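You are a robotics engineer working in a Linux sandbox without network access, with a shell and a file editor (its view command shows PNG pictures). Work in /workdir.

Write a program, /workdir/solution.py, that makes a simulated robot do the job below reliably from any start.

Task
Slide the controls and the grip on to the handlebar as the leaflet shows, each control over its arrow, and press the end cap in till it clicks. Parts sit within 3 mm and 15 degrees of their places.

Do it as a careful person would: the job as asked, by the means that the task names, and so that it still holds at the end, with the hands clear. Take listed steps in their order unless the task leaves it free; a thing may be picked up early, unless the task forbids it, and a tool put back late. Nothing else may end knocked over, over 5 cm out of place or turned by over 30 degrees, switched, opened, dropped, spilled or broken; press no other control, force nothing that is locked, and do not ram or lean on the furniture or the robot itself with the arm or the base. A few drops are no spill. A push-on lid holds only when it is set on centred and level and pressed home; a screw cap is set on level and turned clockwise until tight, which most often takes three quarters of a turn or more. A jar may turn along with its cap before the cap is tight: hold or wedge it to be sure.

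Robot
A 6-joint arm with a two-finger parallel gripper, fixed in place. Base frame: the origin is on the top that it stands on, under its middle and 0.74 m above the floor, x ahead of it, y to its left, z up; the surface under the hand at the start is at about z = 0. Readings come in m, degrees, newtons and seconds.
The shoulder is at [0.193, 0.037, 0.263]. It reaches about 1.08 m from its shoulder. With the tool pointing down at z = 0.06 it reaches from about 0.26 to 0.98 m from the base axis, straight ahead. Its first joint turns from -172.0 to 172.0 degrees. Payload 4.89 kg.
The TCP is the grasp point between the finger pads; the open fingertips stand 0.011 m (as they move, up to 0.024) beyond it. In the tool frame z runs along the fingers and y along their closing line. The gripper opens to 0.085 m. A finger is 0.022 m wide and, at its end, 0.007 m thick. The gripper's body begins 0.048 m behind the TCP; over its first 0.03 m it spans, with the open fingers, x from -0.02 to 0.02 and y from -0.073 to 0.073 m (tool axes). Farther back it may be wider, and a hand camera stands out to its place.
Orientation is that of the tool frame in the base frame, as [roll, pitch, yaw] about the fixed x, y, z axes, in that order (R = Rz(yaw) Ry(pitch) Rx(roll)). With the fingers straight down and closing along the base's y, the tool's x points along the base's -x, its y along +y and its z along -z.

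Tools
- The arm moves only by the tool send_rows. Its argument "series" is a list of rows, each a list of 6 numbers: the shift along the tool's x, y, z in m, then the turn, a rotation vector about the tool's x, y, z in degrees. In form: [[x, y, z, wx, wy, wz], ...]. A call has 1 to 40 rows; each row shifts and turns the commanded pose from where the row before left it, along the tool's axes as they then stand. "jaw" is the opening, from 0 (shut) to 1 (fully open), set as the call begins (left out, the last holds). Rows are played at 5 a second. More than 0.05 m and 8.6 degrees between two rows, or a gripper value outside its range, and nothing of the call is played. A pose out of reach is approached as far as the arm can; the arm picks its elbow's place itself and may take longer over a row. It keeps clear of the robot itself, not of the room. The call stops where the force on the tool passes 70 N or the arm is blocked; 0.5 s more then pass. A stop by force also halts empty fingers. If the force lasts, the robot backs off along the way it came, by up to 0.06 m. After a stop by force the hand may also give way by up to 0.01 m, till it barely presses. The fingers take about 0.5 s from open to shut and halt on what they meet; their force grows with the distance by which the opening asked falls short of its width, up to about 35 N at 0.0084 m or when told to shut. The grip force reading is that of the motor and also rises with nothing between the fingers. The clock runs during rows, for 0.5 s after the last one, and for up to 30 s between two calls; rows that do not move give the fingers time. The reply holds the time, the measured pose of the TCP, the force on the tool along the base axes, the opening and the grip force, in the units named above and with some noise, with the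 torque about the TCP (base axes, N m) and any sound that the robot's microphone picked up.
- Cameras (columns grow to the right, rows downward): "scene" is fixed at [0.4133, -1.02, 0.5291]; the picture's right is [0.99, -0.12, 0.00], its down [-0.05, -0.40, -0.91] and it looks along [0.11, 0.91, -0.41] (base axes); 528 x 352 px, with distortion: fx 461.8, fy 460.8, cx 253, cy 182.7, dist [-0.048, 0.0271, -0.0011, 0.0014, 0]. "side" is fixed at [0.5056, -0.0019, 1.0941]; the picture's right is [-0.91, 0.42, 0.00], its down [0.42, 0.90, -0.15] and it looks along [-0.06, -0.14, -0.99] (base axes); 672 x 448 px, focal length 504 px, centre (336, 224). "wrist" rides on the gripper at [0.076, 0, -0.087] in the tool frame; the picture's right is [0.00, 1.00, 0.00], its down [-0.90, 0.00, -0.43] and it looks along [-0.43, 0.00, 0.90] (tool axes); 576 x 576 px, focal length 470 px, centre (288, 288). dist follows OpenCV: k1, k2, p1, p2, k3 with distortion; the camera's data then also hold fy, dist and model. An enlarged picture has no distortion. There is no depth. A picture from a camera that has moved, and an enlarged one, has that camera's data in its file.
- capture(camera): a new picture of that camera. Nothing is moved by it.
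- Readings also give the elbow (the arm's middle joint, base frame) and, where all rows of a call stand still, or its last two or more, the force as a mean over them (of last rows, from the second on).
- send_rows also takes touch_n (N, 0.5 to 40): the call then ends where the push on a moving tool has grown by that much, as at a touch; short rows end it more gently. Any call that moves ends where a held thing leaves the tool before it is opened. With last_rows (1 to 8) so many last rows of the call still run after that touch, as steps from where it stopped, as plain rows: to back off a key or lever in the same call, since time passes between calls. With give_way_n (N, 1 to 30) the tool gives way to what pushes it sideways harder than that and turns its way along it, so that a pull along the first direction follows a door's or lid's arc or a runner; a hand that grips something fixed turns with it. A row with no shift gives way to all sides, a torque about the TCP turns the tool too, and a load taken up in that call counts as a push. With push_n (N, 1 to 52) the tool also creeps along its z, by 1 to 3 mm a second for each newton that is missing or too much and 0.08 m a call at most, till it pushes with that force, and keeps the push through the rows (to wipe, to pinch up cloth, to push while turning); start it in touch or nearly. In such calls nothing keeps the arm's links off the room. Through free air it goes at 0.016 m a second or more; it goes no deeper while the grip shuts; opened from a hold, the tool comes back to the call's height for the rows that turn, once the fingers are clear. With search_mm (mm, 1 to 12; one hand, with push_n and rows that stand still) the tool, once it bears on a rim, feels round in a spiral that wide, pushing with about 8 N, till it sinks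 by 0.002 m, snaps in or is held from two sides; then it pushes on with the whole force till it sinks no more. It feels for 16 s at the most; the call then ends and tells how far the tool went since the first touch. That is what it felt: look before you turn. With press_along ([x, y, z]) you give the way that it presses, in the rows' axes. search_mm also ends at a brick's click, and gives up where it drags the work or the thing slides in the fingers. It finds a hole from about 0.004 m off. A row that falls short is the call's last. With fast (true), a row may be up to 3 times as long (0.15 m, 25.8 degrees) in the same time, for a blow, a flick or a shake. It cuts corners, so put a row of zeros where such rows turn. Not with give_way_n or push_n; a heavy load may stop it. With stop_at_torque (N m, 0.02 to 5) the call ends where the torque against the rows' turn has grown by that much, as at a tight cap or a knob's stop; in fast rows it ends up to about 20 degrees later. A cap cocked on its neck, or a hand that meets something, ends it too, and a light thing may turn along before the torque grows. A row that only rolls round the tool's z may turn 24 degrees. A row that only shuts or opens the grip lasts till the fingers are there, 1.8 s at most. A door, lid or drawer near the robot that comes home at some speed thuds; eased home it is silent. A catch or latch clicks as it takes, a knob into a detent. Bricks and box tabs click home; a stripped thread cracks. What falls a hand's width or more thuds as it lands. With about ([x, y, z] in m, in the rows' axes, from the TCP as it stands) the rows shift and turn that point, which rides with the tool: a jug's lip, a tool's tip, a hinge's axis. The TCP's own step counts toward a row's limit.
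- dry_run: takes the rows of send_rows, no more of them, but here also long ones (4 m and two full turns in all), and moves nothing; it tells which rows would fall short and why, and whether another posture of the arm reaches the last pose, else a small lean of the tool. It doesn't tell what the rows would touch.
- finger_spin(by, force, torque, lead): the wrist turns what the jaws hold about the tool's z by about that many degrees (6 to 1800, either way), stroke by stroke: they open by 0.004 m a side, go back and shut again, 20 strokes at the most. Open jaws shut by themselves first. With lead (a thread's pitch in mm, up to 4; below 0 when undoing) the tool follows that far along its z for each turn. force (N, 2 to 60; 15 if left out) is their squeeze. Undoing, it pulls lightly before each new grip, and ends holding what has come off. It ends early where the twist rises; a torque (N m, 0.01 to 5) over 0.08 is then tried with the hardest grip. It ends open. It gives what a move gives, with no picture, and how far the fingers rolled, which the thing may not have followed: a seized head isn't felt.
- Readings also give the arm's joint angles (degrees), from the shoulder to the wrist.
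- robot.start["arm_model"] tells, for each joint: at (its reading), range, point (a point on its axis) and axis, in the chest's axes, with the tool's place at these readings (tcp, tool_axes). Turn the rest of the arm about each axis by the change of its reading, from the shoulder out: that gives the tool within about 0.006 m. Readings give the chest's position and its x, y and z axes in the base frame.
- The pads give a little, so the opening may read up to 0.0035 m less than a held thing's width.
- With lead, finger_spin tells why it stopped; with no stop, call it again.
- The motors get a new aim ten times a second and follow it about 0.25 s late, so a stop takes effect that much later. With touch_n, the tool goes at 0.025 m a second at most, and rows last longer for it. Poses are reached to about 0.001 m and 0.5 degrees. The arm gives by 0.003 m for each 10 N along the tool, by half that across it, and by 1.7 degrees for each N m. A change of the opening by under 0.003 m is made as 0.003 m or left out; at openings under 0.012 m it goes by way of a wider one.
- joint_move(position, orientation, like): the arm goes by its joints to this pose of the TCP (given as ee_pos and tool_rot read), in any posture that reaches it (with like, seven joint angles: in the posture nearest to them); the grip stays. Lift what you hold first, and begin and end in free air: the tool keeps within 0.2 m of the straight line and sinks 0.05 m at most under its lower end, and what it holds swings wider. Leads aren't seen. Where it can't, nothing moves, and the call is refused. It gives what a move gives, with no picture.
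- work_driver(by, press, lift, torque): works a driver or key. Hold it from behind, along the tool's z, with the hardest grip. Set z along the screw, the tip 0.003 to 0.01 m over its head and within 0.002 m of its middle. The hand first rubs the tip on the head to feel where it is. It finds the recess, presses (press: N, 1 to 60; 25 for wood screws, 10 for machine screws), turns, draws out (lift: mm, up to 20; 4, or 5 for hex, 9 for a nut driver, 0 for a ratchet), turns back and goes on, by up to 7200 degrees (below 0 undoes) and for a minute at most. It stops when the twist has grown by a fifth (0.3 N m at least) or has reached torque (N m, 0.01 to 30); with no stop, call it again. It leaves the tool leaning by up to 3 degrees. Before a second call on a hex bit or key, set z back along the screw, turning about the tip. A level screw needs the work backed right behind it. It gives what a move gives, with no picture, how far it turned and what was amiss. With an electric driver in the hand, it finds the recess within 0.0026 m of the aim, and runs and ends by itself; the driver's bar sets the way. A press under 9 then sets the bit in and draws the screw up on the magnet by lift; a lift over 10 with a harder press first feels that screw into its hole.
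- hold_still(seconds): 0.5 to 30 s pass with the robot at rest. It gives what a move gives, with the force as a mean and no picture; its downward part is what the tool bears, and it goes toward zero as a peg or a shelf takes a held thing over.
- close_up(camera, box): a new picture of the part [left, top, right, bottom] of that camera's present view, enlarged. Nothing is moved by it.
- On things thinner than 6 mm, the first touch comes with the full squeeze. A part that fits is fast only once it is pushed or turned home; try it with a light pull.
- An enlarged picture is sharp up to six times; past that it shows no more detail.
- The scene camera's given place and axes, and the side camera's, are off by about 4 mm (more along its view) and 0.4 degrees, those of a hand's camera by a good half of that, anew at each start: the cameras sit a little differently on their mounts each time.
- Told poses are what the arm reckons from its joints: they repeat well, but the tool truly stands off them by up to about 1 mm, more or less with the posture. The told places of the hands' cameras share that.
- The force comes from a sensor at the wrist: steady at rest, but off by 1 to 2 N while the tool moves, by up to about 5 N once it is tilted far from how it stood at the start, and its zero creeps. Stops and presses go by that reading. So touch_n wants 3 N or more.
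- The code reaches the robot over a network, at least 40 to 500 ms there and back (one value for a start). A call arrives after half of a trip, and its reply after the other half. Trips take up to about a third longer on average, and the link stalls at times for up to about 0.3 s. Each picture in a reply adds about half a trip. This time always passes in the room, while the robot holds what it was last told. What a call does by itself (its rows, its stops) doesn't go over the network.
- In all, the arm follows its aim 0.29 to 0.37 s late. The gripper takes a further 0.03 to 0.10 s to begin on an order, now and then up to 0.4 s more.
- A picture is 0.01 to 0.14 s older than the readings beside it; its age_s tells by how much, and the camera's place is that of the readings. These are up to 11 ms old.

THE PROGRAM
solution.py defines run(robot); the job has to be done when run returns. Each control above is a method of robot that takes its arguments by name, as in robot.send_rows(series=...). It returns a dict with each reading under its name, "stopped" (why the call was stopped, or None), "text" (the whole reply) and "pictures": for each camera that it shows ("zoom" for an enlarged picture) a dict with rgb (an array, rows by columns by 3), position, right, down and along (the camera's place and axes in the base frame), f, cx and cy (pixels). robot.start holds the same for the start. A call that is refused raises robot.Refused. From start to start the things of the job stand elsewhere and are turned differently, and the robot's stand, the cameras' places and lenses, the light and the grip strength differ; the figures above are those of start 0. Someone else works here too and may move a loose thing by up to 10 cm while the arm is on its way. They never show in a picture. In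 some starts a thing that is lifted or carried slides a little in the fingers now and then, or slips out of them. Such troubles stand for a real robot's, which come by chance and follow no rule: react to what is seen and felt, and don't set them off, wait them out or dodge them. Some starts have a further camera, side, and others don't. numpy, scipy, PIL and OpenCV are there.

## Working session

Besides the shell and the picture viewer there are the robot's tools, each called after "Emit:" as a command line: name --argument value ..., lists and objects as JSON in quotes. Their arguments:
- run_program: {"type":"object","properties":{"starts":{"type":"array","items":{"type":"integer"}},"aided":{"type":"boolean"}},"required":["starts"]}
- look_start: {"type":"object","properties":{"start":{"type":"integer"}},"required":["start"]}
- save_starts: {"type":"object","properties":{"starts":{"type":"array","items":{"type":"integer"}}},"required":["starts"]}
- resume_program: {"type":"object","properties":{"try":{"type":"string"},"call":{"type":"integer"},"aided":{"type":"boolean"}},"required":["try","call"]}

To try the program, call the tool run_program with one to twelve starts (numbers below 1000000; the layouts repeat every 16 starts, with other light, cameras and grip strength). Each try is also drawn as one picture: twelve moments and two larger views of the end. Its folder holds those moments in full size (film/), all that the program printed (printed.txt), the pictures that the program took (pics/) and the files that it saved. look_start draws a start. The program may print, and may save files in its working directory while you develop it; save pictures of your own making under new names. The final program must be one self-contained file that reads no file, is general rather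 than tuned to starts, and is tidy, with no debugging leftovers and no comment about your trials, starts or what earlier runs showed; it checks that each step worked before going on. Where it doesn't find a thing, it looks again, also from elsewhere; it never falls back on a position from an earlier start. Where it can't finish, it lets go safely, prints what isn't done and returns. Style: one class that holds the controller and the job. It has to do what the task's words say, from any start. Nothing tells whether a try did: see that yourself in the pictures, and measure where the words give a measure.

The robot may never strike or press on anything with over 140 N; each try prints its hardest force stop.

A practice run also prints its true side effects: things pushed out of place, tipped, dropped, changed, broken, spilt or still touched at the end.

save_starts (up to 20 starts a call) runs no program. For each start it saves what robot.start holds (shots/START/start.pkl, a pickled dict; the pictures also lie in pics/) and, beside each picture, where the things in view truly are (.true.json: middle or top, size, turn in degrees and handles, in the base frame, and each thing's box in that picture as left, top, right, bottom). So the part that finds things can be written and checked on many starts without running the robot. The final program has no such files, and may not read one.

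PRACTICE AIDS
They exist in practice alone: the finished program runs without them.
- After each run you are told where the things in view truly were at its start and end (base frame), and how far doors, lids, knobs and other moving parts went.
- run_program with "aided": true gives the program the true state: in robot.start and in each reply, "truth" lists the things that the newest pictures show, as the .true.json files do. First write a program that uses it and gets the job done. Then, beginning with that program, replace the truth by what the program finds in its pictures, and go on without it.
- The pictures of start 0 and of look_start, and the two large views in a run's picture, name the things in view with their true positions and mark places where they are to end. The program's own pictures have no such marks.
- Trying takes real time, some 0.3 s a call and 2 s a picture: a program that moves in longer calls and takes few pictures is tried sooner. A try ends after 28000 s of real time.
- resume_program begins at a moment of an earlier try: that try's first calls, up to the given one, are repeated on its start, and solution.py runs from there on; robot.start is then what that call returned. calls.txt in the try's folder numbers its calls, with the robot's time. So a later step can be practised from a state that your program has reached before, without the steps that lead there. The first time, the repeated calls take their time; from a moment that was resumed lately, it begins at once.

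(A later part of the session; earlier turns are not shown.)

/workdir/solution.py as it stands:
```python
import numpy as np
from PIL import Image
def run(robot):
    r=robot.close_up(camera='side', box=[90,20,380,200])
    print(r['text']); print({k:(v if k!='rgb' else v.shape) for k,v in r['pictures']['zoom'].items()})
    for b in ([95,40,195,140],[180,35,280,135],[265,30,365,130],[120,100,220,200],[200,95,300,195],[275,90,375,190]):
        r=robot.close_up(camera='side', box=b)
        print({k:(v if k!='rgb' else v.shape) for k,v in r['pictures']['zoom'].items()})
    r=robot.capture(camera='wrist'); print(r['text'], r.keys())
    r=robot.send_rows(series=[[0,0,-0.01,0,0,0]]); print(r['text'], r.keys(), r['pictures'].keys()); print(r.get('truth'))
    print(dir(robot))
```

View /workdir/pics/leaf.png

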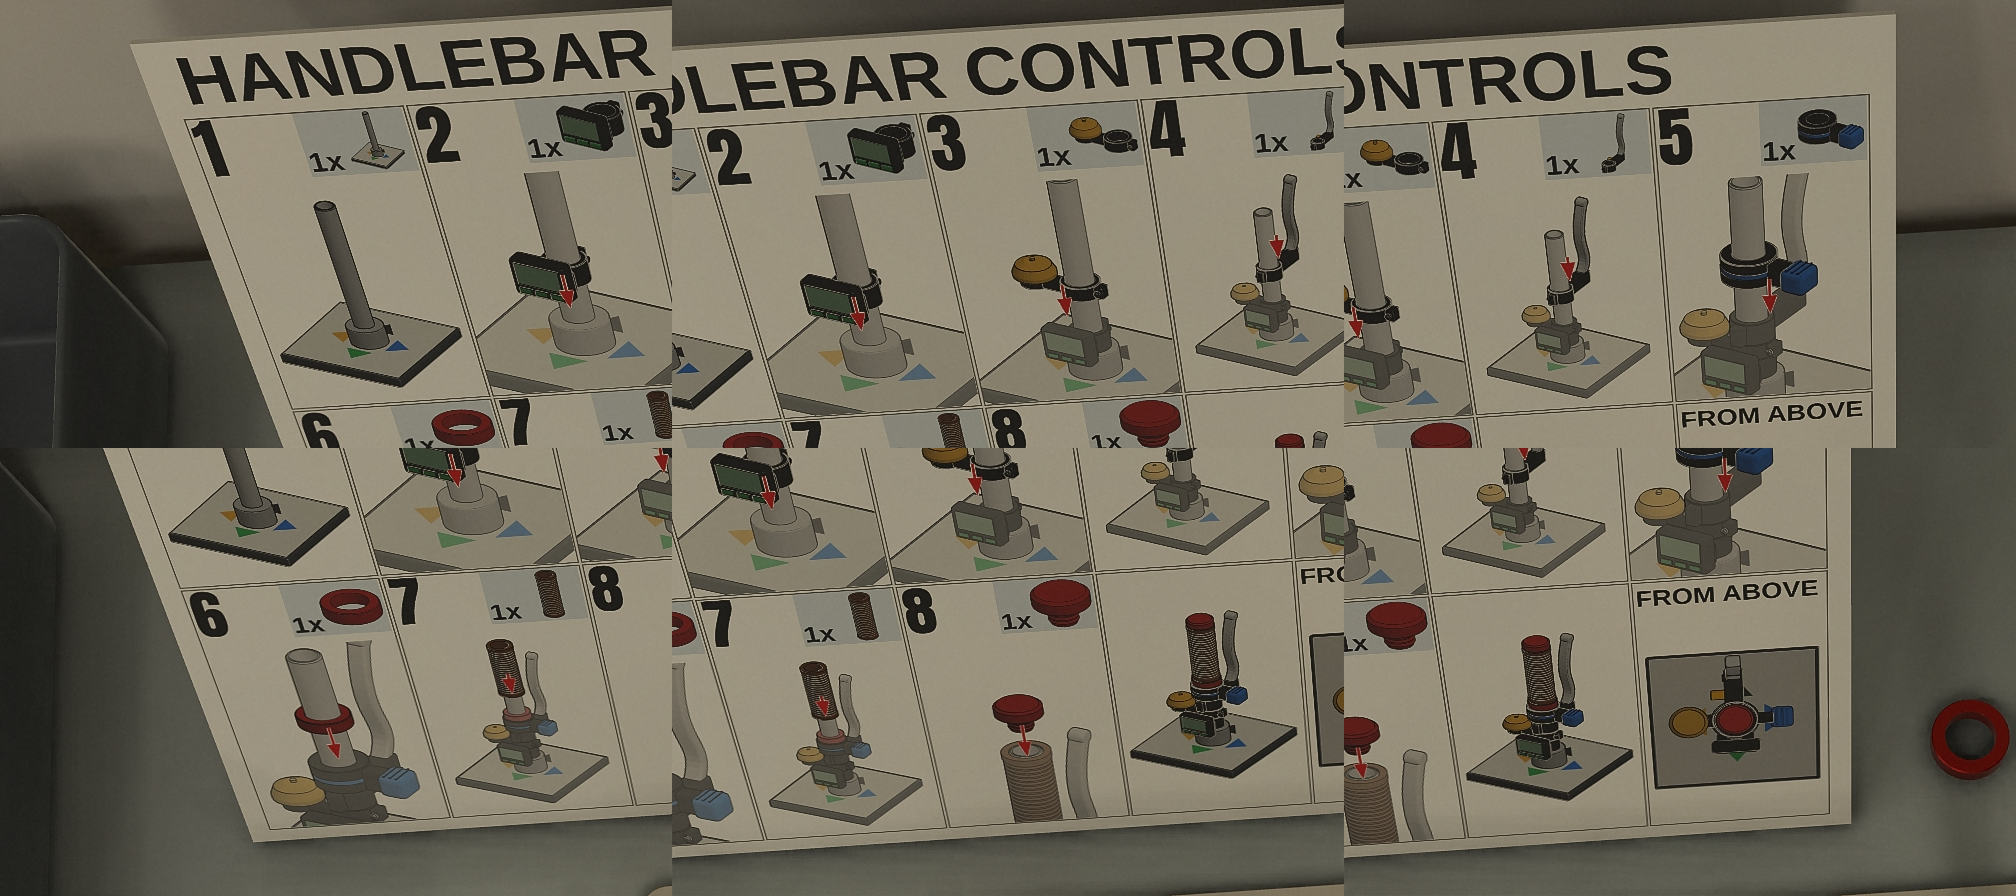

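View /workdir/runs/002_start2/film.png

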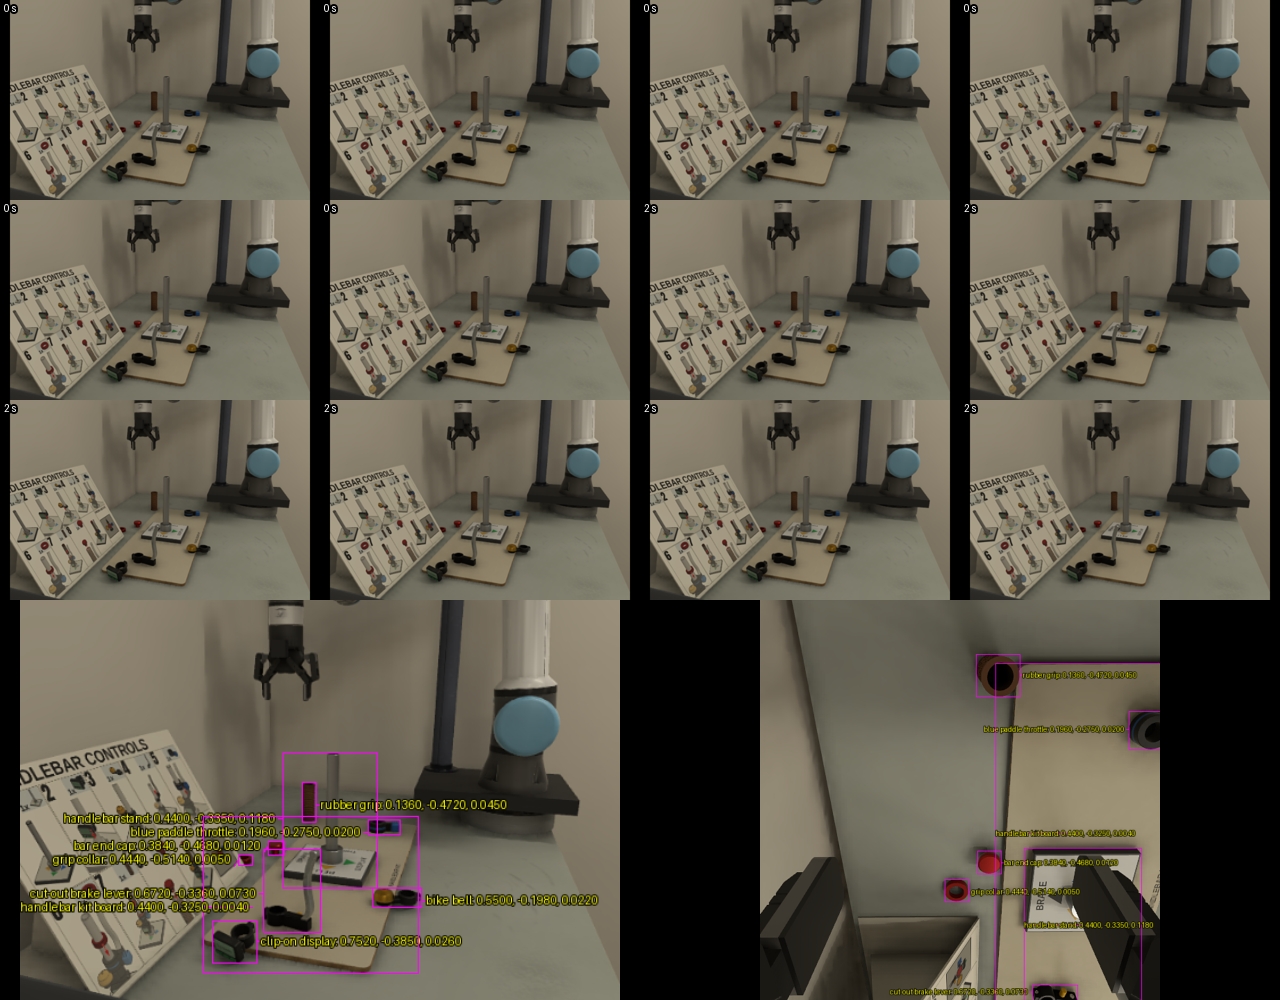

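```bash
mkdir -p /workdir/dev && cd /workdir && cat > dev/base.py <<'EOF'
import numpy as np, cv2, pickle
from scipy.spatial.transform import Rotation as Rot
def rpy(a): return Rot.from_euler('xyz',a,degrees=True).as_matrix()
def rv(v): return Rot.from_rotvec(v,degrees=True).as_matrix()
def toolR(az,tilt=0.0):
    """tool x (camera side) towards azimuth az; tilt>0 leans the hand's body towards the camera side."""
    a=np.radians(az); x=np.array([np.cos(a),np.sin(a),0]); z=np.array([0,0,-1.]); y=np.cross(z,x)
    return np.c_[x,y,z]@rv([0,-tilt,0])
class B:
    def __init__(s,robot):
        s.r=robot; s.upd(robot.start); s.p=s.mp.copy(); s.R=s.mR.copy(); s.n=0
    def upd(s,o):
        s.o=o; s.mp=np.array(o['ee_pos']); s.mR=rpy(o['tool_rot'])
        if 'truth' in o: s.truth={t['name']:t for t in o['truth']}
    def go(s,p,R=None,step=0.04,turn=8.0,tail=0,**kw):
        p=np.array(p,float); R=s.R if R is None else R
        w=Rot.from_matrix(s.R.T@R).as_rotvec(degrees=True)
        n=max(1,int(np.ceil(max(np.linalg.norm(p-s.p)/step,np.linalg.norm(w)/turn))))
        d=(p-s.p)/n; rows=[]; Rk=s.R.copy()
        for k in range(n):
            rows.append(list(Rk.T@d)+list(w/n)); Rk=Rk@rv(w/n)
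        rows+=[[0]*6]*tail
        rows=[[float(x) for x in r] for r in rows]
        for i in range(0,len(rows),40):
            o=s.r.send_rows(series=rows[i:i+40],**kw); s.upd(o)
            if o['stopped']:
                print('STOP',o['stopped']); s.p=s.mp.copy(); s.R=s.mR.copy(); return o
        s.p=p; s.R=R
        return o
    def rep(s,tag=''):
        o=s.o
        print(tag,'t',o['time'],'p',o['ee_pos'],'err',np.round((s.mp-s.p)*1000,1),np.round(Rot.from_matrix(s.mR@s.R.T).as_rotvec(degrees=True),1),'F',o['contact_force'],'M',o['moment'],'op',o['opening'],o['gripper_force'],'q',o['joint angles'], o.get('sound',''))
    def jaw(s,w,n=4):
        o=s.r.send_rows(series=[[0]*6]*n,jaw=float(np.clip(w/0.085,0,1))); s.upd(o); return o
    def cap(s,cam='wrist'):
        return s.r.capture(camera=cam)['pictures'][cam]
    def zoom(s,P,size,cam='wrist',pic=None):
        pic=pic or s.r.start['pictures'][cam]
        if cam=='wrist':
            st=s.r.start; R0=rpy(st['tool_rot']); p0=np.array(st['ee_pos']); T=s.mR@R0.T
            pic=dict(pic,position=s.mp+T@(pic['position']-p0),right=T@pic['right'],down=T@pic['down'],along=T@pic['along'])
        d=np.array(P)-pic['position']; z=d@pic['along']; u=pic['cx']+pic['f']*(d@pic['right'])/z; v=pic['cy']+pic['f']*(d@pic['down'])/z
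        h=pic['f']*size/2/z; H,W=pic['rgb'].shape[:2]
        box=[int(max(0,u-h)),int(max(0,v-h)),int(min(W,u+h)),int(min(H,v+h))]
        return s.r.close_up(camera=cam,box=box)['pictures']['zoom']
    def look(s,P,dist,az,tilt=-25.5,off=0.0):
        R=toolR(az,tilt); al=R@np.array([-0.431,0,0.902]); dn=R@np.array([-0.902,0,-0.431])
        c=np.array(P)-al*dist+dn*off
        return s.go(c-R@np.array([0.076,0,-0.087]),R,tail=1)
EOF
cat > dev/e1.py <<'EOF'
def run(robot):
    b=B(robot); T=dict(b.truth); print(T)
    b.rep('start')
    for name in ['clip-on display','cut-out brake lever','bike bell','blue paddle throttle','grip collar','rubber grip','bar end cap']:
        c=np.array(T[name]['centre'])
        b.go([b.p[0],b.p[1],0.33])
        for az,tilt in ((180,-25.5),(180,10),(90,10)):
            b.look(c,0.38,az,tilt); b.rep(name)
            try: b.zoom(c,0.15 if 'lever' in name else 0.11)
            except Exception as e: print(e)
    c=[0.598,-0.124,0.03]
    b.go([b.p[0],b.p[1],0.33])
    b.look(c,0.42,135,-25.5); b.rep(); b.zoom(c,0.2); b.zoom([c[0],c[1],0.226],0.05)
    b.look(c,0.42,225,10); b.rep(); b.zoom(c,0.2); b.zoom(c,0.08);b.cap()
EOF
cat dev/base.py dev/e1.py > solution.py
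```

```text
(no output)
```

Emit:
run_program --starts '[6]' --aided true

```text
start 6: the program ran to its end; ended at 75 s after 57 calls; force stops 1, the hardest at 75 N; side effects: none; picture: runs/003_start6/film.png
truly, at the start (base frame, m): clip-on display middle [0.494, -0.058, 0.026], turned 34.0 degrees; bike bell middle [0.576, -0.288, 0.022], turned 177.0 degrees; cut-out brake lever middle [0.393, 0.013, 0.073], turned 38.0 degrees; blue paddle throttle middle [0.772, -0.349, 0.02], turned 4.0 degrees; grip collar middle [0.73, -0.053, 0.005], turned 88.0 degrees; rubber grip middle [0.708, -0.262, 0.054], turned 168.0 degrees; bar end cap middle [0.804, -0.129, 0.012], turned -60.0 degrees; handlebar stand middle [0.598, -0.124, 0.118], turned -45.0 degrees; handlebar kit board middle [0.59, -0.131, 0.005], turned -45.0 degrees; handlebar leaflet middle [0.567, 0.245, 0.133], turned -45.0 degrees
truly, at the end (base frame, m): clip-on display middle [0.494, -0.058, 0.026], turned 34.0 degrees; bike bell middle [0.576, -0.288, 0.022], turned 177.0 degrees; cut-out brake lever middle [0.393, 0.013, 0.073], turned 38.0 degrees; blue paddle throttle middle [0.772, -0.349, 0.02], turned 4.0 degrees; grip collar middle [0.73, -0.053, 0.005], turned 88.0 degrees; rubber grip middle [0.708, -0.262, 0.054], turned 168.0 degrees; bar end cap middle [0.804, -0.129, 0.012], turned -60.0 degrees; handlebar stand middle [0.598, -0.124, 0.118], turned -45.0 degrees; handlebar kit board middle [0.59, -0.131, 0.005], turned -45.0 degrees
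-0.03, 0.01, 0.02] op 0.0853 0.0 q [-42.4, 17.4, 0.0, 104.6, 135.3, 85.1, -31.5] 
blue paddle throttle t 37.6 p [0.7688, -0.1945, 0.252] err [-3.2 23.6 -4.6] [ -3.3  -3.4 -10.6] F [0.7, 0.4, -0.6] M [-0.13, 0.11, -0.04] op 0.0853 0.0 q [-21.9, 34.1, 0.0, 76.5, 116.9, 101.9, 78.4] 
grip collar t 42.0 p [0.7872, -0.0294, 0.2601] err [ 26.3  23.6 -13.5] [ -3.2  -3.8 -10.7] F [0.1, 0.0, 0.5] M [-0.01, -0.07, -0.06] op 0.0853 0.1 q [-11.9, 49.1, 0.0, 43.7, 71.4, 93.0, -0.1] 
grip collar t 44.0 p [0.6305, -0.0015, 0.217] err [ 31.4  51.5 -24.6] [ -3.3  -3.5 -10.4] F [0.1, 0.2, -0.6] M [-0.04, 0.0, 0.01] op 0.0853 0.1 q [-12.7, 13.4, 0.0, 116.0, 143.4, 92.3, -2.9] 
grip collar t 47.4 p [0.768, 0.0958, 0.2138] err [ 38.   17.9 -27.8] [-1.1 -5.8 -4.4] F [-32.6, -24.6, -2.7] M [1.19, -2.78, 3.57] op 0.0853 0.8 q [0.8, 34.1, 0.0, 82.1, 120.9, 101.4, 95.3] 
STOP stopped in row 3: the force on the tool passed its limit at 75 N (the readings are from after the stop); the commanded pose is now the measured one
rubber grip t 52.3 p [0.7325, -0.2621, 0.3244] err [-6.4 -0.1  1.8] [-0.1  1.4 -1.3] F [0.5, -0.1, 0.7] M [0.0, -0.03, -0.06] op 0.0853 0.0 q [-28.0, 52.1, 0.0, 29.4, 57.2, 101.9, -24.2] 
rubber grip t 54.3 p [0.5698, -0.258, 0.296] err [-7.3  4.   5.4] [-0.3  1.1 -1.1] F [0.4, 0.1, -0.7] M [-0.02, 0.06, 0.02] op 0.0853 0.0 q [-42.9, 8.6, 0.0, 105.5, 120.9, 84.3, -41.5] 
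rubber grip t 57.6 p [0.7039, -0.1302, 0.2925] err [-4.1  0.9  1.9] [-0.2  1.3 -1.1] F [0.6, 0.3, -0.3] M [-0.08, 0.09, -0.01] op 0.0853 0.1 q [-19.4, 23.7, 0.0, 85.0, 110.6, 100.1, 71.4] 
bar end cap t 61.7 p [0.8194, -0.1314, 0.284] err [-15.5  -2.4   3.4] [-2.5 -1.3 -8.5] F [0.0, 0.1, 0.7] M [-0.02, -0.08, -0.03] op 0.0853 0.1 q [-17.9, 68.2, 0.0, 3.4, 48.2, 95.9, -7.7] 
bar end cap t 64.0 p [0.6596, -0.1083, 0.2479] err [-13.5  20.7  -0.7] [-2.7 -1.3 -8.2] F [0.5, 0.3, -0.6] M [-0.07, 0.07, 0.01] op 0.0853 0.2 q [-23.2, 15.6, 0.0, 106.4, 133.8, 89.5, -15.1] 
bar end cap t 67.4 p [0.8085, 0.0014, 0.2454] err [ 4.5 -0.5 -3.2] [-2.6 -1.1 -8.4] F [0.2, 0.0, -0.3] M [-0.05, 0.03, -0.02] op 0.0853 0.1 q [-6.1, 38.7, 0.0, 68.2, 107.7, 102.6, 92.3] 
 t 71.2 p [0.6024, -0.1134, 0.3377] err [-17.4  32.4  -0.9] [-2.3 -1.3 -8.5] F [-0.3, -0.2, 0.1] M [0.06, -0.1, -0.05] op 0.0853 0.1 q [-29.7, 18.6, 0.0, 81.6, 78.8, 81.4, 22.3] 
 t 74.7 p [0.4614, -0.1824, 0.2976] err [-27.6  50.6  -1.6] [-2.5 -1.5 -8.3] F [0.0, 0.1, -0.8] M [0.0, -0.01, 0.01] op 0.0853 0.0 q [-47.5, -9.6, 0.0, 122.5, 116.7, 80.9, -84.1]
```

```bash
cd /workdir && cut -c1-250 runs/003_start6/printed.txt | tail -n +2| head -20; ls runs/003_start6/pics/*.png; cat > dev/mont.py <<'EOF'
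import sys
from PIL import Image, ImageDraw
out=sys.argv[1]; cols=int(sys.argv[2]); sz=int(sys.argv[3]); fs=sys.argv[4:]
rows=(len(fs)+cols-1)//cols
ims=[Image.open(f).convert('RGB') for f in fs]
h=max(int(im.height*sz/max(im.width,im.height)) for im in ims)
W=Image.new('RGB',(cols*sz,rows*h))
for j,(f,im) in enumerate(zip(fs,ims)):
    k=sz/max(im.width,im.height); im=im.resize((int(im.width*k),int(im.height*k)),Image.LANCZOS)
    ImageDraw.Draw(im).text((3,3),f.split('/')[-1],fill=(255,255,0)); W.paste(im,((j%cols)*sz,(j//cols)*h))
W.save(out)
EOF
python3 dev/mont.py pics/a.png 3 576 $(ls runs/003_start6/pics/*zoom.png | head -9)
```

```text
start t 0.0 p [0.4652, -0.1339, 0.3091] err [0. 0. 0.] [0. 0. 0.] F [0.0, 0.0, 0.0] M [0.0, 0.0, 0.0] op 0.0853 0.0 q [-36.6, -8.7, 0.0, 118.4, 109.7, 90.0, -36.6] 
clip-on display t 2.5 p [0.5251, -0.0575, 0.2941] err [ 0.2  0.5 -0.5] [-0.1  0.  -0.1] F [0.2, -0.5, 0.8] M [0.05, -0.06, -0.07] op 0.0853 0.0 q [-19.3, 12.7, 0.0, 95.7, 84.2, 98.3, -17.5] 
clip-on display t 4.5 p [0.3634, -0.0573, 0.2625] err [ 0.3  0.7 -0.1] [0.  0.1 0. ] F [0.6, 0.0, -0.4] M [-0.01, 0.07, 0.0] op 0.0853 0.0 q [-42.4, -34.1, 0.0, 143.0, 116.2, 83.4, -41.9] 
clip-on display t 7.9 p [0.4938, 0.073, 0.2624] err [-0.2  0.1 -0.2] [-0.2  0.1  0.1] F [0.2, 0.2, -0.2] M [-0.08, 0.04, -0.02] op 0.0853 0.0 q [-2.4, -2.1, 0.0, 120.6, 118.9, 100.2, 87.5] 
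cut-out brake lever t 12.3 p [0.4235, 0.0132, 0.3414] err [-0.4  0.2 -0.2] [0.1 0.  0.1] F [0.4, 0.6, 0.3] M [-0.07, -0.01, -0.02] op 0.0853 0.1 q [-15.0, -3.3, 0.0, 105.9, 77.8, 96.4, -13.7] 
cut-out brake lever t 14.5 p [0.262, 0.0133, 0.3095] err [-0.1  0.3 -0.1] [-0.  -0.1 -0.2] F [0.6, 0.2, -0.4] M [-0.04, 0.08, -0.01] op 0.0853 0.1 q [-52.0, -66.5, 0.0, 141.1, 80.9, 82.1, -51.4] 
cut-out brake lever t 17.9 p [0.3925, 0.144, 0.3096] err [-0.5  0.1 -0. ] [-0.1 -0.2 -0.2] F [0.5, 0.1, -0.1] M [-0.04, 0.09, -0.03] op 0.0853 0.1 q [8.7, -15.9, 0.0, 123.9, 106.6, 100.0, 99.0] 
bike bell t 22.4 p [0.6057, -0.2885, 0.2896] err [-1.2 -0.5 -1. ] [ 0.2 -0.1 -0.1] F [0.2, 0.3, 0.6] M [-0.06, -0.06, -0.04] op 0.0853 0.1 q [-34.9, 31.4, 0.0, 70.5, 80.5, 104.0, -32.2] 
bike bell t 24.4 p [0.4441, -0.2879, 0.258] err [-1.   0.1 -0.6] [-0.   0.1  0.1] F [0.2, 0.1, 0.0] M [-0.01, 0.04, 0.02] op 0.0853 0.0 q [-57.5, -1.3, 0.0, 122.1, 126.2, 81.7, -57.2] 
bike bell t 27.8 p [0.5749, -0.1576, 0.2584] err [-1.1 -0.5 -0.2] [ 0.2 -0.1 -0.3] F [0.1, 0.5, 0.0] M [-0.11, 0.03, -0.01] op 0.0853 0.1 q [-27.5, 9.4, 0.0, 110.1, 124.1, 98.6, 62.5] 
blue paddle throttle t 31.9 p [0.7734, -0.3264, 0.2919] err [-29.5  22.6   3.3] [ -3.1  -3.7 -10.5] F [0.0, 0.5, 0.2] M [-0.07, -0.03, -0.01] op 0.0853 0.1 q [-31.3, 66.3, 0.0, 6.4, 53.4, 100.0, -18.5] 
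blue paddle throttle t 34.2 p [0.6165, -0.2992, 0.2497] err [-24.6  49.8  -6.9] [ -3.3  -3.6 -10.6] F [0.1, 0.2, -0.7] M [-0.03, 0.01, 0.02] op 0.0853 0.0 q [-42.4, 17.4, 0.0, 104.6, 135.3, 85.1, -31.5] 
blue paddle throttle t 37.6 p [0.7688, -0.1945, 0.252] err [-3.2 23.6 -4.6] [ -3.3  -3.4 -10.6] F [0.7, 0.4, -0.6] M [-0.13, 0.11, -0.04] op 0.0853 0.0 q [-21.9, 34.1, 0.0, 76.5, 116.9, 101.9, 78.4] 
grip collar t 42.0 p [0.7872, -0.0294, 0.2601] err [ 26.3  23.6 -13.5] [ -3.2  -3.8 -10.7] F [0.1, 0.0, 0.5] M [-0.01, -0.07, -0.06] op 0.0853 0.1 q [-11.9, 49.1, 0.0, 43.7, 71.4, 93.0, -0.1] 
grip collar t 44.0 p [0.6305, -0.0015, 0.217] err [ 31.4  51.5 -24.6] [ -3.3  -3.5 -10.4] F [0.1, 0.2, -0.6] M [-0.04, 0.0, 0.01] op 0.0853 0.1 q [-12.7, 13.4, 0.0, 116.0, 143.4, 92.3, -2.9] 
grip collar t 47.4 p [0.768, 0.0958, 0.2138] err [ 38.   17.9 -27.8] [-1.1 -5.8 -4.4] F [-32.6, -24.6, -2.7] M [1.19, -2.78, 3.57] op 0.0853 0.8 q [0.8, 34.1, 0.0, 82.1, 120.9, 101.4, 95.3] 
STOP stopped in row 3: the force on the tool passed its limit at 75 N (the readings are from after the stop); the commanded pose is now the measured one
rubber grip t 52.3 p [0.7325, -0.2621, 0.3244] err [-6.4 -0.1  1.8] [-0.1  1.4 -1.3] F [0.5, -0.1, 0.7] M [0.0, -0.03, -0.06] op 0.0853 0.0 q [-28.0, 52.1, 0.0, 29.4, 57.2, 101.9, -24.2] 
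rubber grip t 54.3 p [0.5698, -0.258, 0.296] err [-7.3  4.   5.4] [-0.3  1.1 -1.1] F [0.4, 0.1, -0.7] M [-0.02, 0.06, 0.02] op 0.0853 0.0 q [-42.9, 8.6, 0.0, 105.5, 120.9, 84.3, -41.5] 
rubber grip t 57.6 p [0.7039, -0.1302, 0.2925] err [-4.1  0.9  1.9] [-0.2  1.3 -1.1] F [0.6, 0.3, -0.3] M [-0.08, 0.09, -0.01] op 0.0853 0.1 q [-19.4, 23.7, 0.0, 85.0, 110.6, 100.1, 71.4] 
runs/003_start6/pics/000_scene.png
runs/003_start6/pics/000_side.png
runs/003_start6/pics/000_wrist.png
runs/003_start6/pics/003_zoom.png
runs/003_start6/pics/005_zoom.png
runs/003_start6/pics/008_zoom.png
runs/003_start6/pics/011_zoom.png
runs/003_start6/pics/014_zoom.png
runs/003_start6/pics/016_zoom.png
runs/003_start6/pics/020_zoom.png
runs/003_start6/pics/022_zoom.png
runs/003_start6/pics/025_zoom.png
runs/003_start6/pics/028_zoom.png
runs/003_start6/pics/031_zoom.png
runs/003_start6/pics/033_zoom.png
runs/003_start6/pics/037_zoom.png
runs/003_start6/pics/039_zoom.png
runs/003_start6/pics/042_zoom.png
runs/003_start6/pics/045_zoom.png
runs/003_start6/pics/048_zoom.png
runs/003_start6/pics/050_zoom.png
runs/003_start6/pics/054_zoom.png
runs/003_start6/pics/056_zoom.png
runs/003_start6/pics/059_zoom.png
runs/003_start6/pics/062_zoom.png
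runs/003_start6/pics/063_zoom.png
runs/003_start6/pics/066_zoom.png
runs/003_start6/pics/067_zoom.png
runs/003_start6/pics/068_wrist.png
```

View /workdir/pics/a.png

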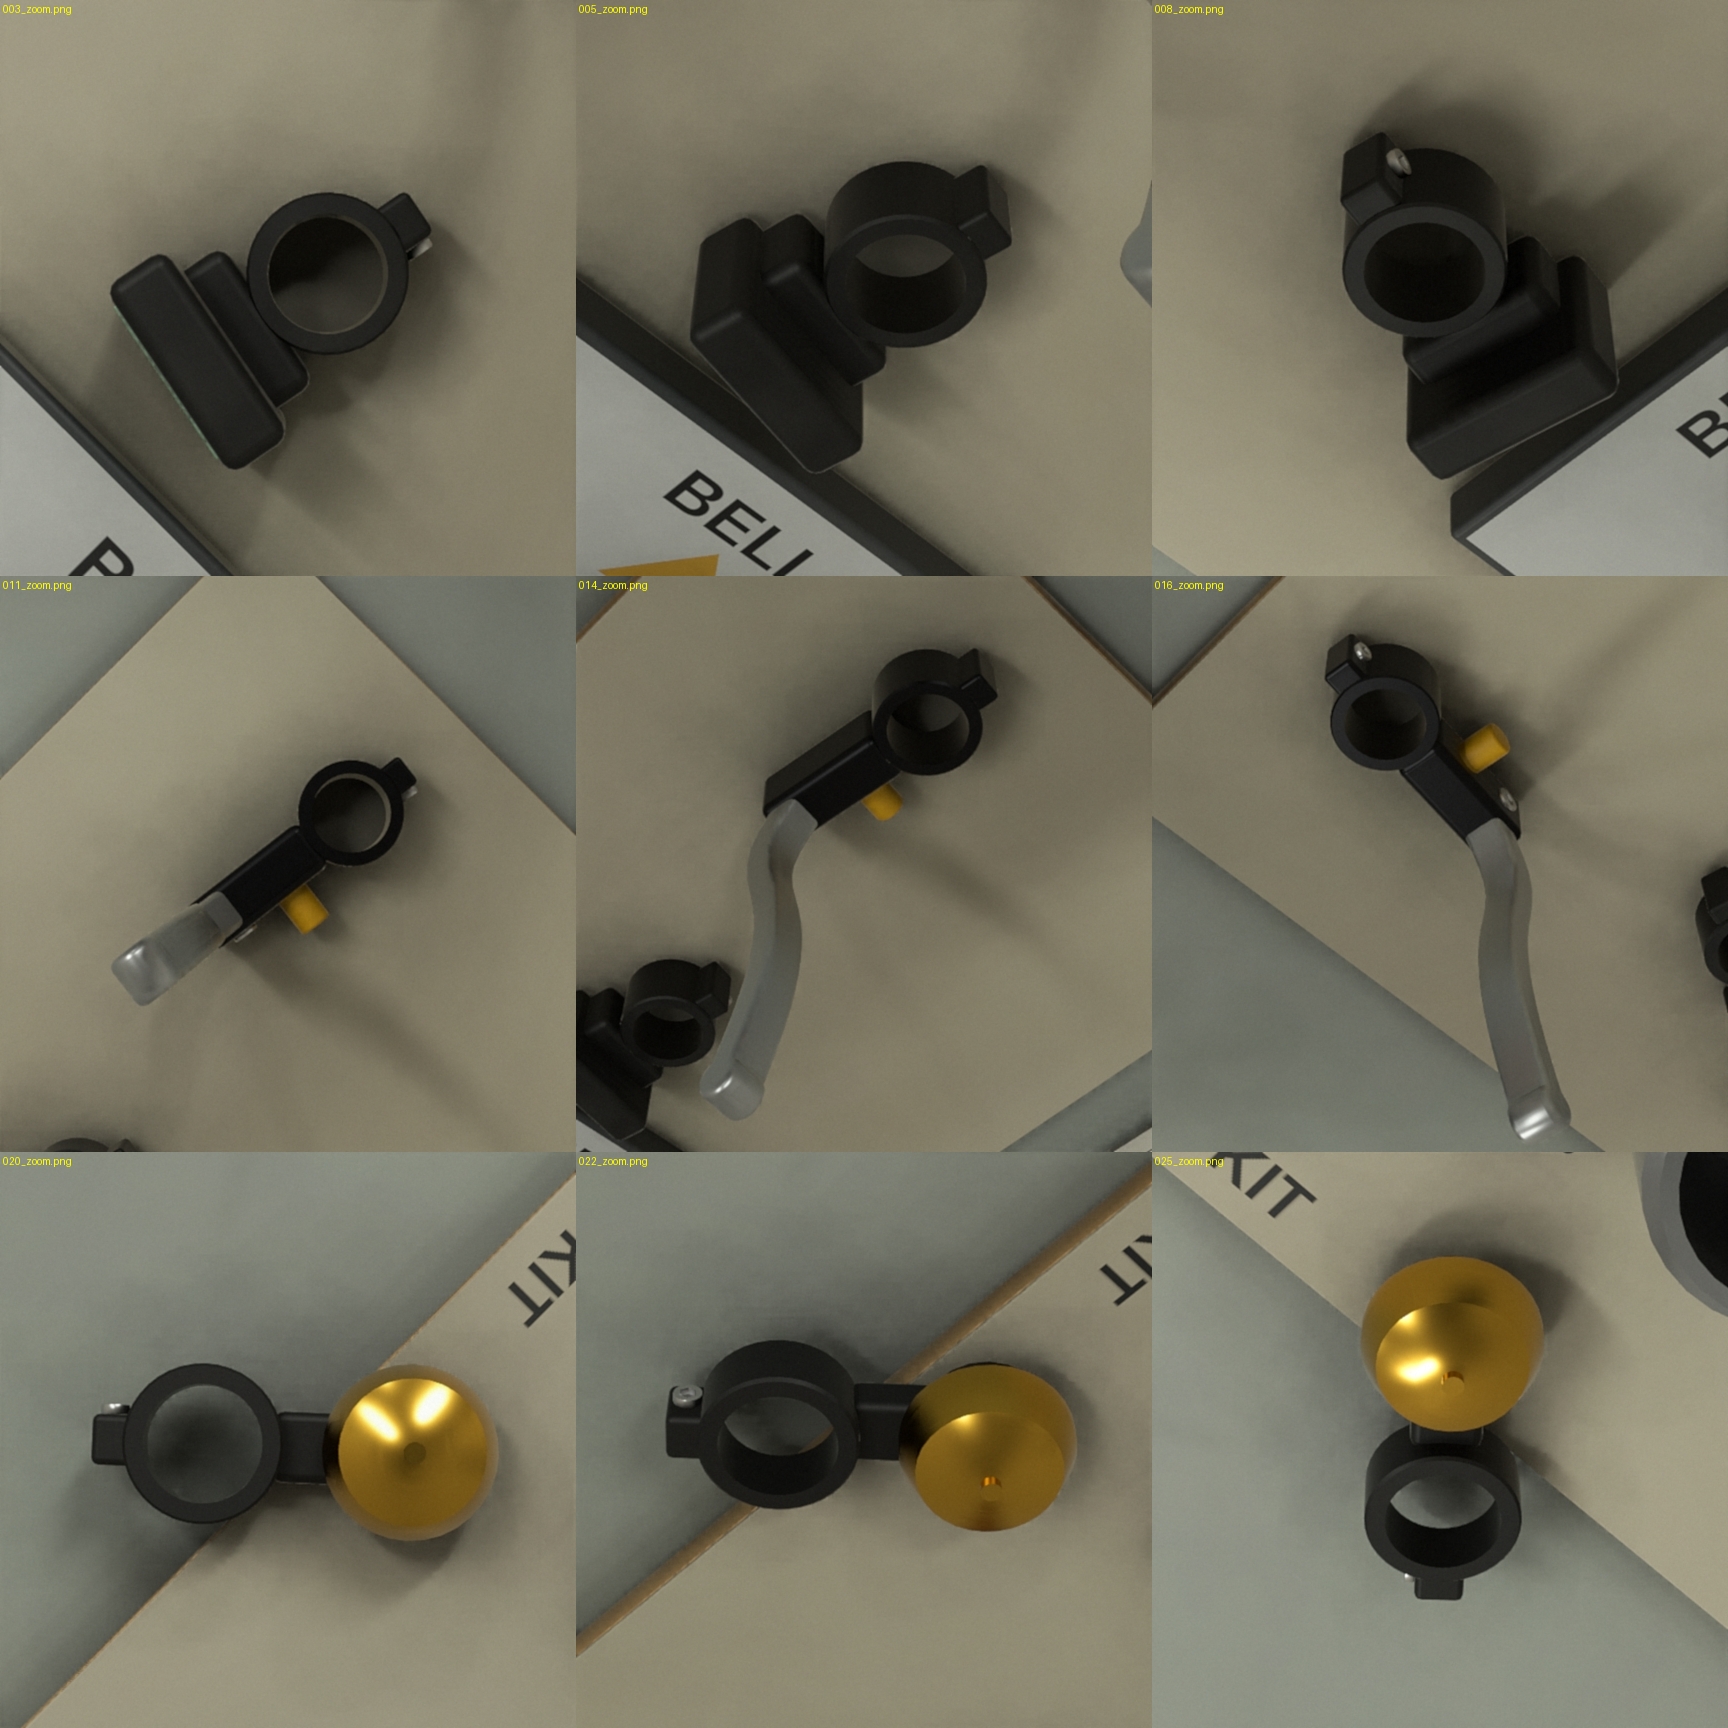

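```bash
cd /workdir && python3 dev/mont.py pics/a.png 4 480 $(ls runs/003_start6/pics/*zoom.png | tail -n +10)
```

```text
(no output)
```

View /workdir/pics/a.png

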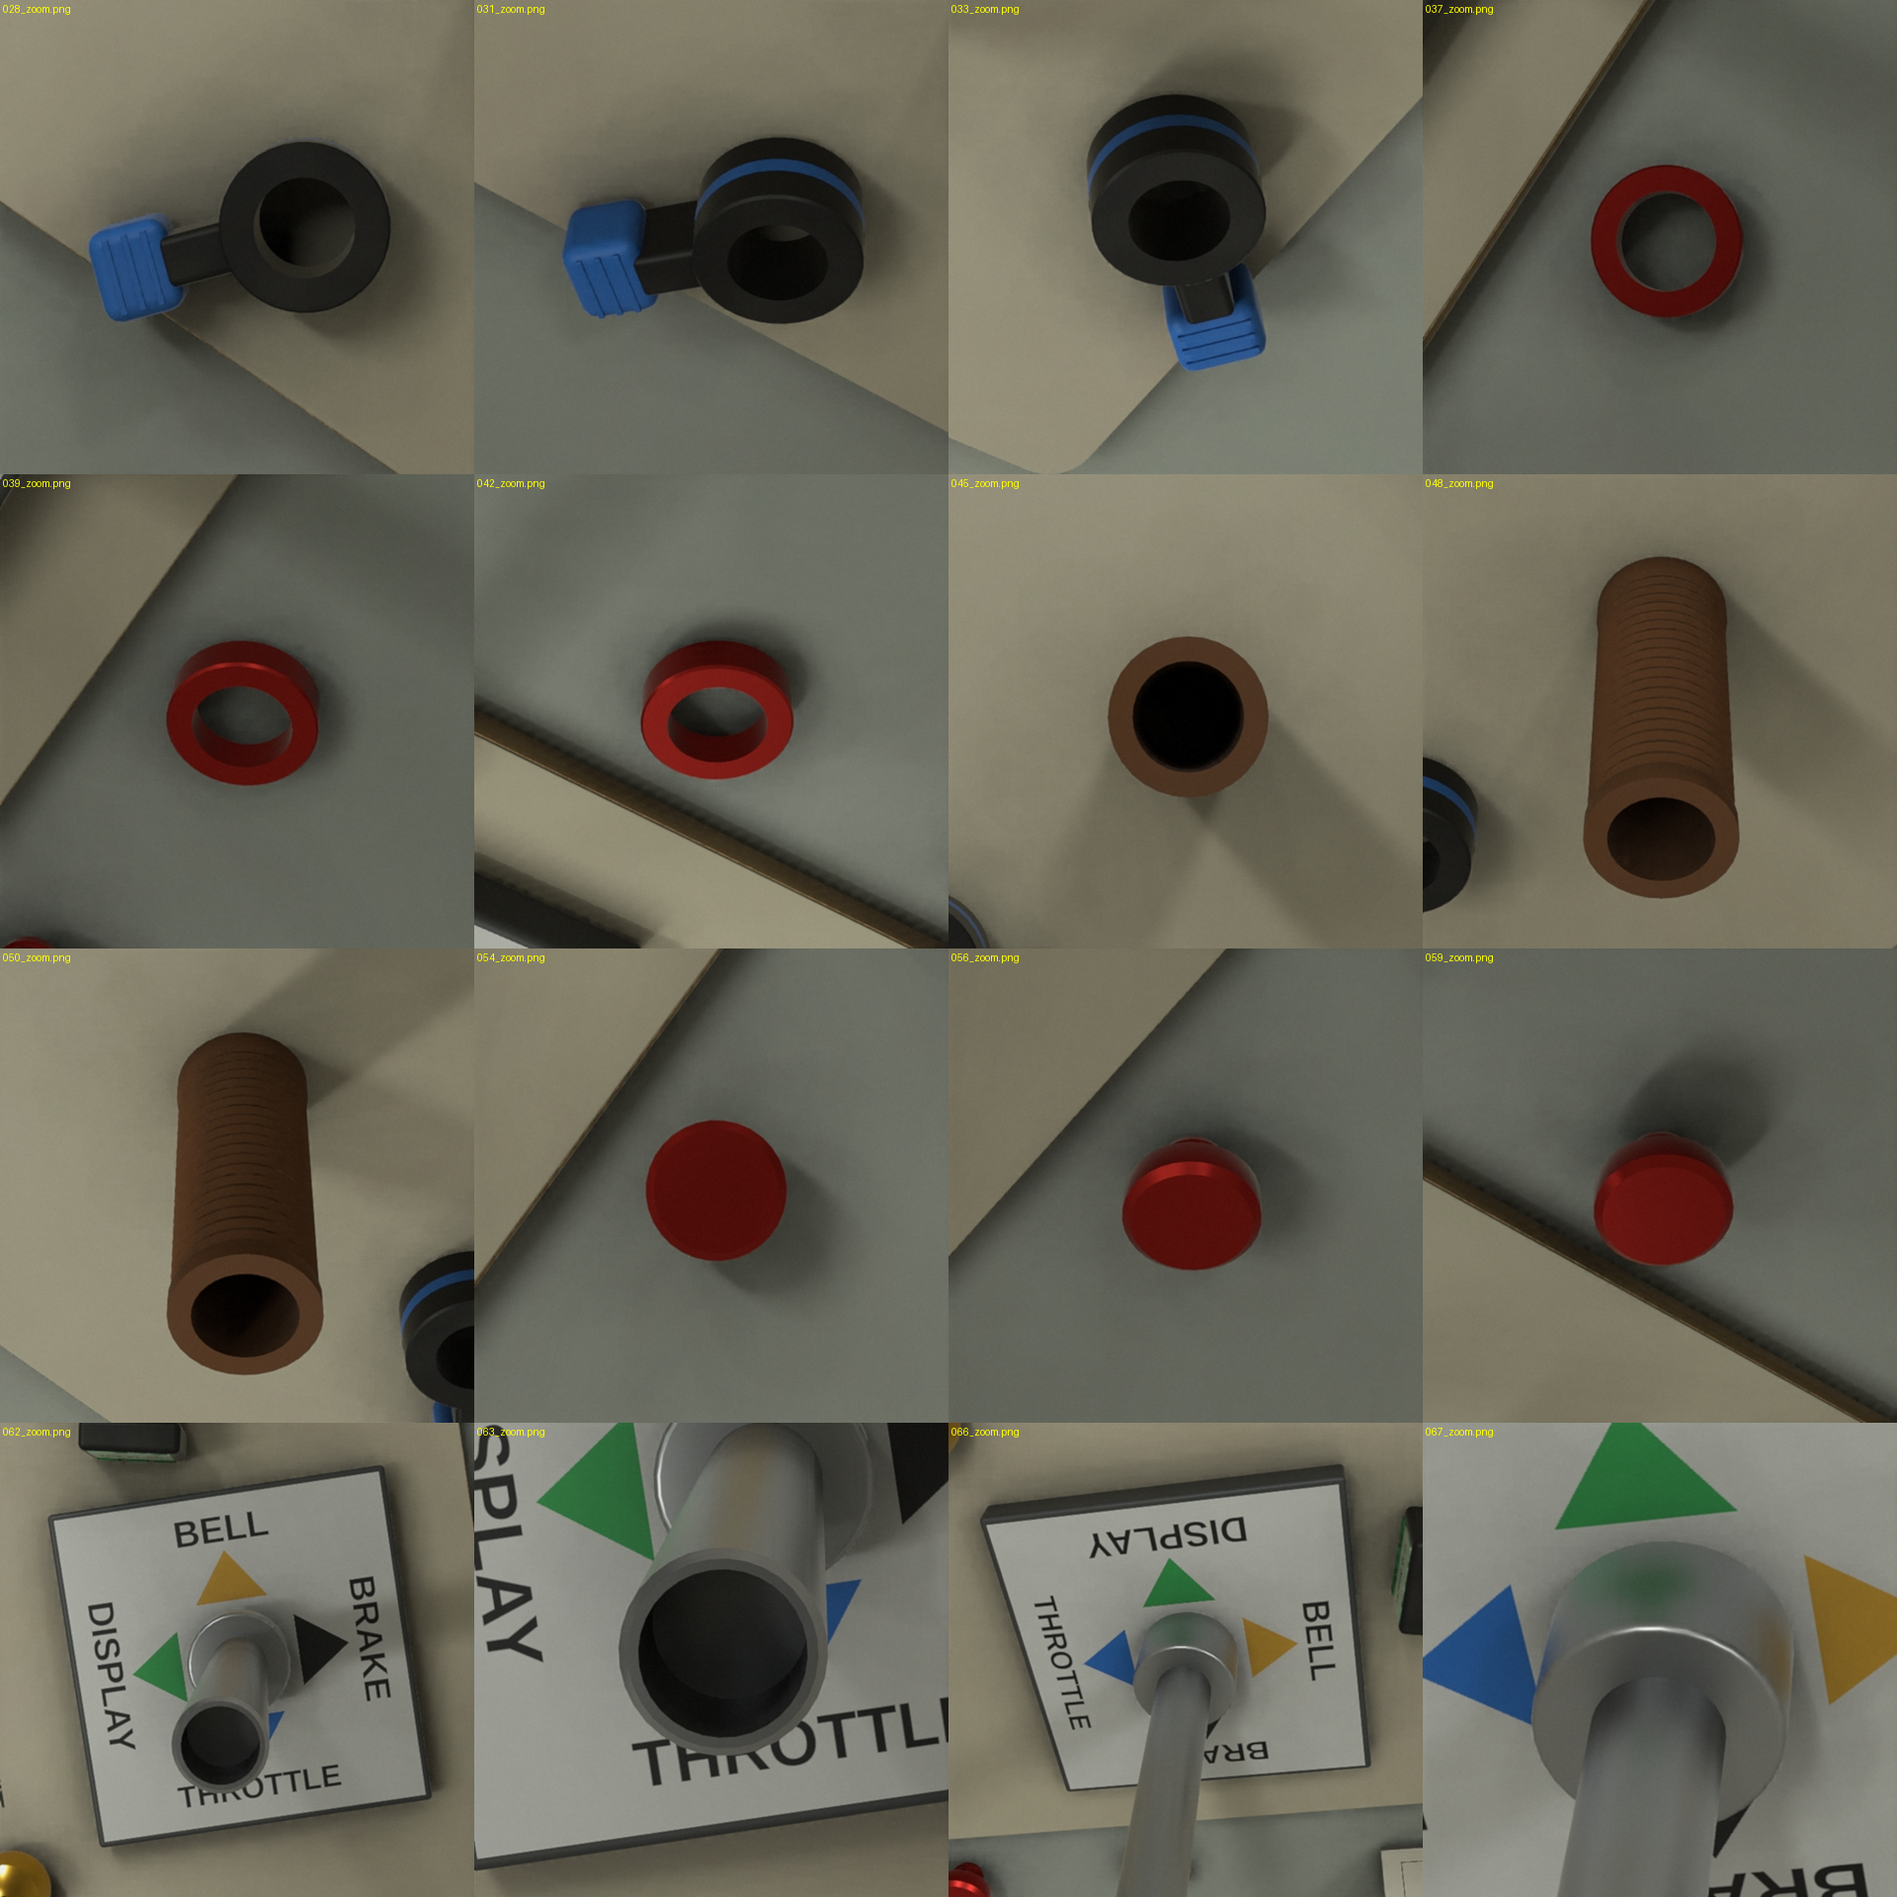

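```bash
cd /workdir && cat > dev/util.py <<'EOF'
import json, numpy as np, cv2
from PIL import Image
def load(f):
    p=json.load(open(f.replace('.png','.json')))
    for k in ('position','right','down','along'): p[k]=np.array(p[k])
    p['rgb']=np.array(Image.open(f).convert('RGB')); return p
def proj(p,P):
    d=np.asarray(P)-p['position']; z=d@p['along']
    return np.stack([p['cx']+p['f']*(d@p['right'])/z,p['cy']+p['f']*(d@p['down'])/z],-1)
def rect(p,o,ex,ey,half,res=0.000125,gamma=0.6):
    n=int(2*half/res); g=(np.arange(n)-n/2)*res
    P=np.array(o)+g[None,:,None]*np.array(ex)-g[:,None,None]*np.array(ey)
    uv=proj(p,P).astype(np.float32)-0.5
    im=cv2.remap(p['rgb'],uv[...,0],uv[...,1],cv2.INTER_LINEAR)
    im=(255*(im/255.)**gamma).astype(np.uint8).copy()
    for k in range(-20,21):
        c=int(n/2+k*0.01/res)
        if 0<=c<n:
            col=(255,255,0) if k else (255,0,0)
            im[c,::3]=col; im[::3,c]=col
    return im
EOF
python3 -c "
import sys; sys.path.insert(0,'dev')
from util import *
d='runs/003_start6/pics/'
ims=[]
for f,c,yaw,z in (('003',[0.494,-0.058],34,0.027),('011',[0.393,0.013],38,0.029),('020',[0.576,-0.288],177,0.021),('028',[0.772,-0.349],4,0.031)):
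    p=load(d+f+'_zoom.png'); a=np.radians(yaw)
    ims.append(rect(p,c+[z],[-np.sin(a),np.cos(a),0],[-np.cos(a),-np.sin(a),0],0.05))
Image.fromarray(np.vstack([np.hstack(ims[:2]),np.hstack(ims[2:])])).save('pics/a.png')
"
```

```text
(no output)
```

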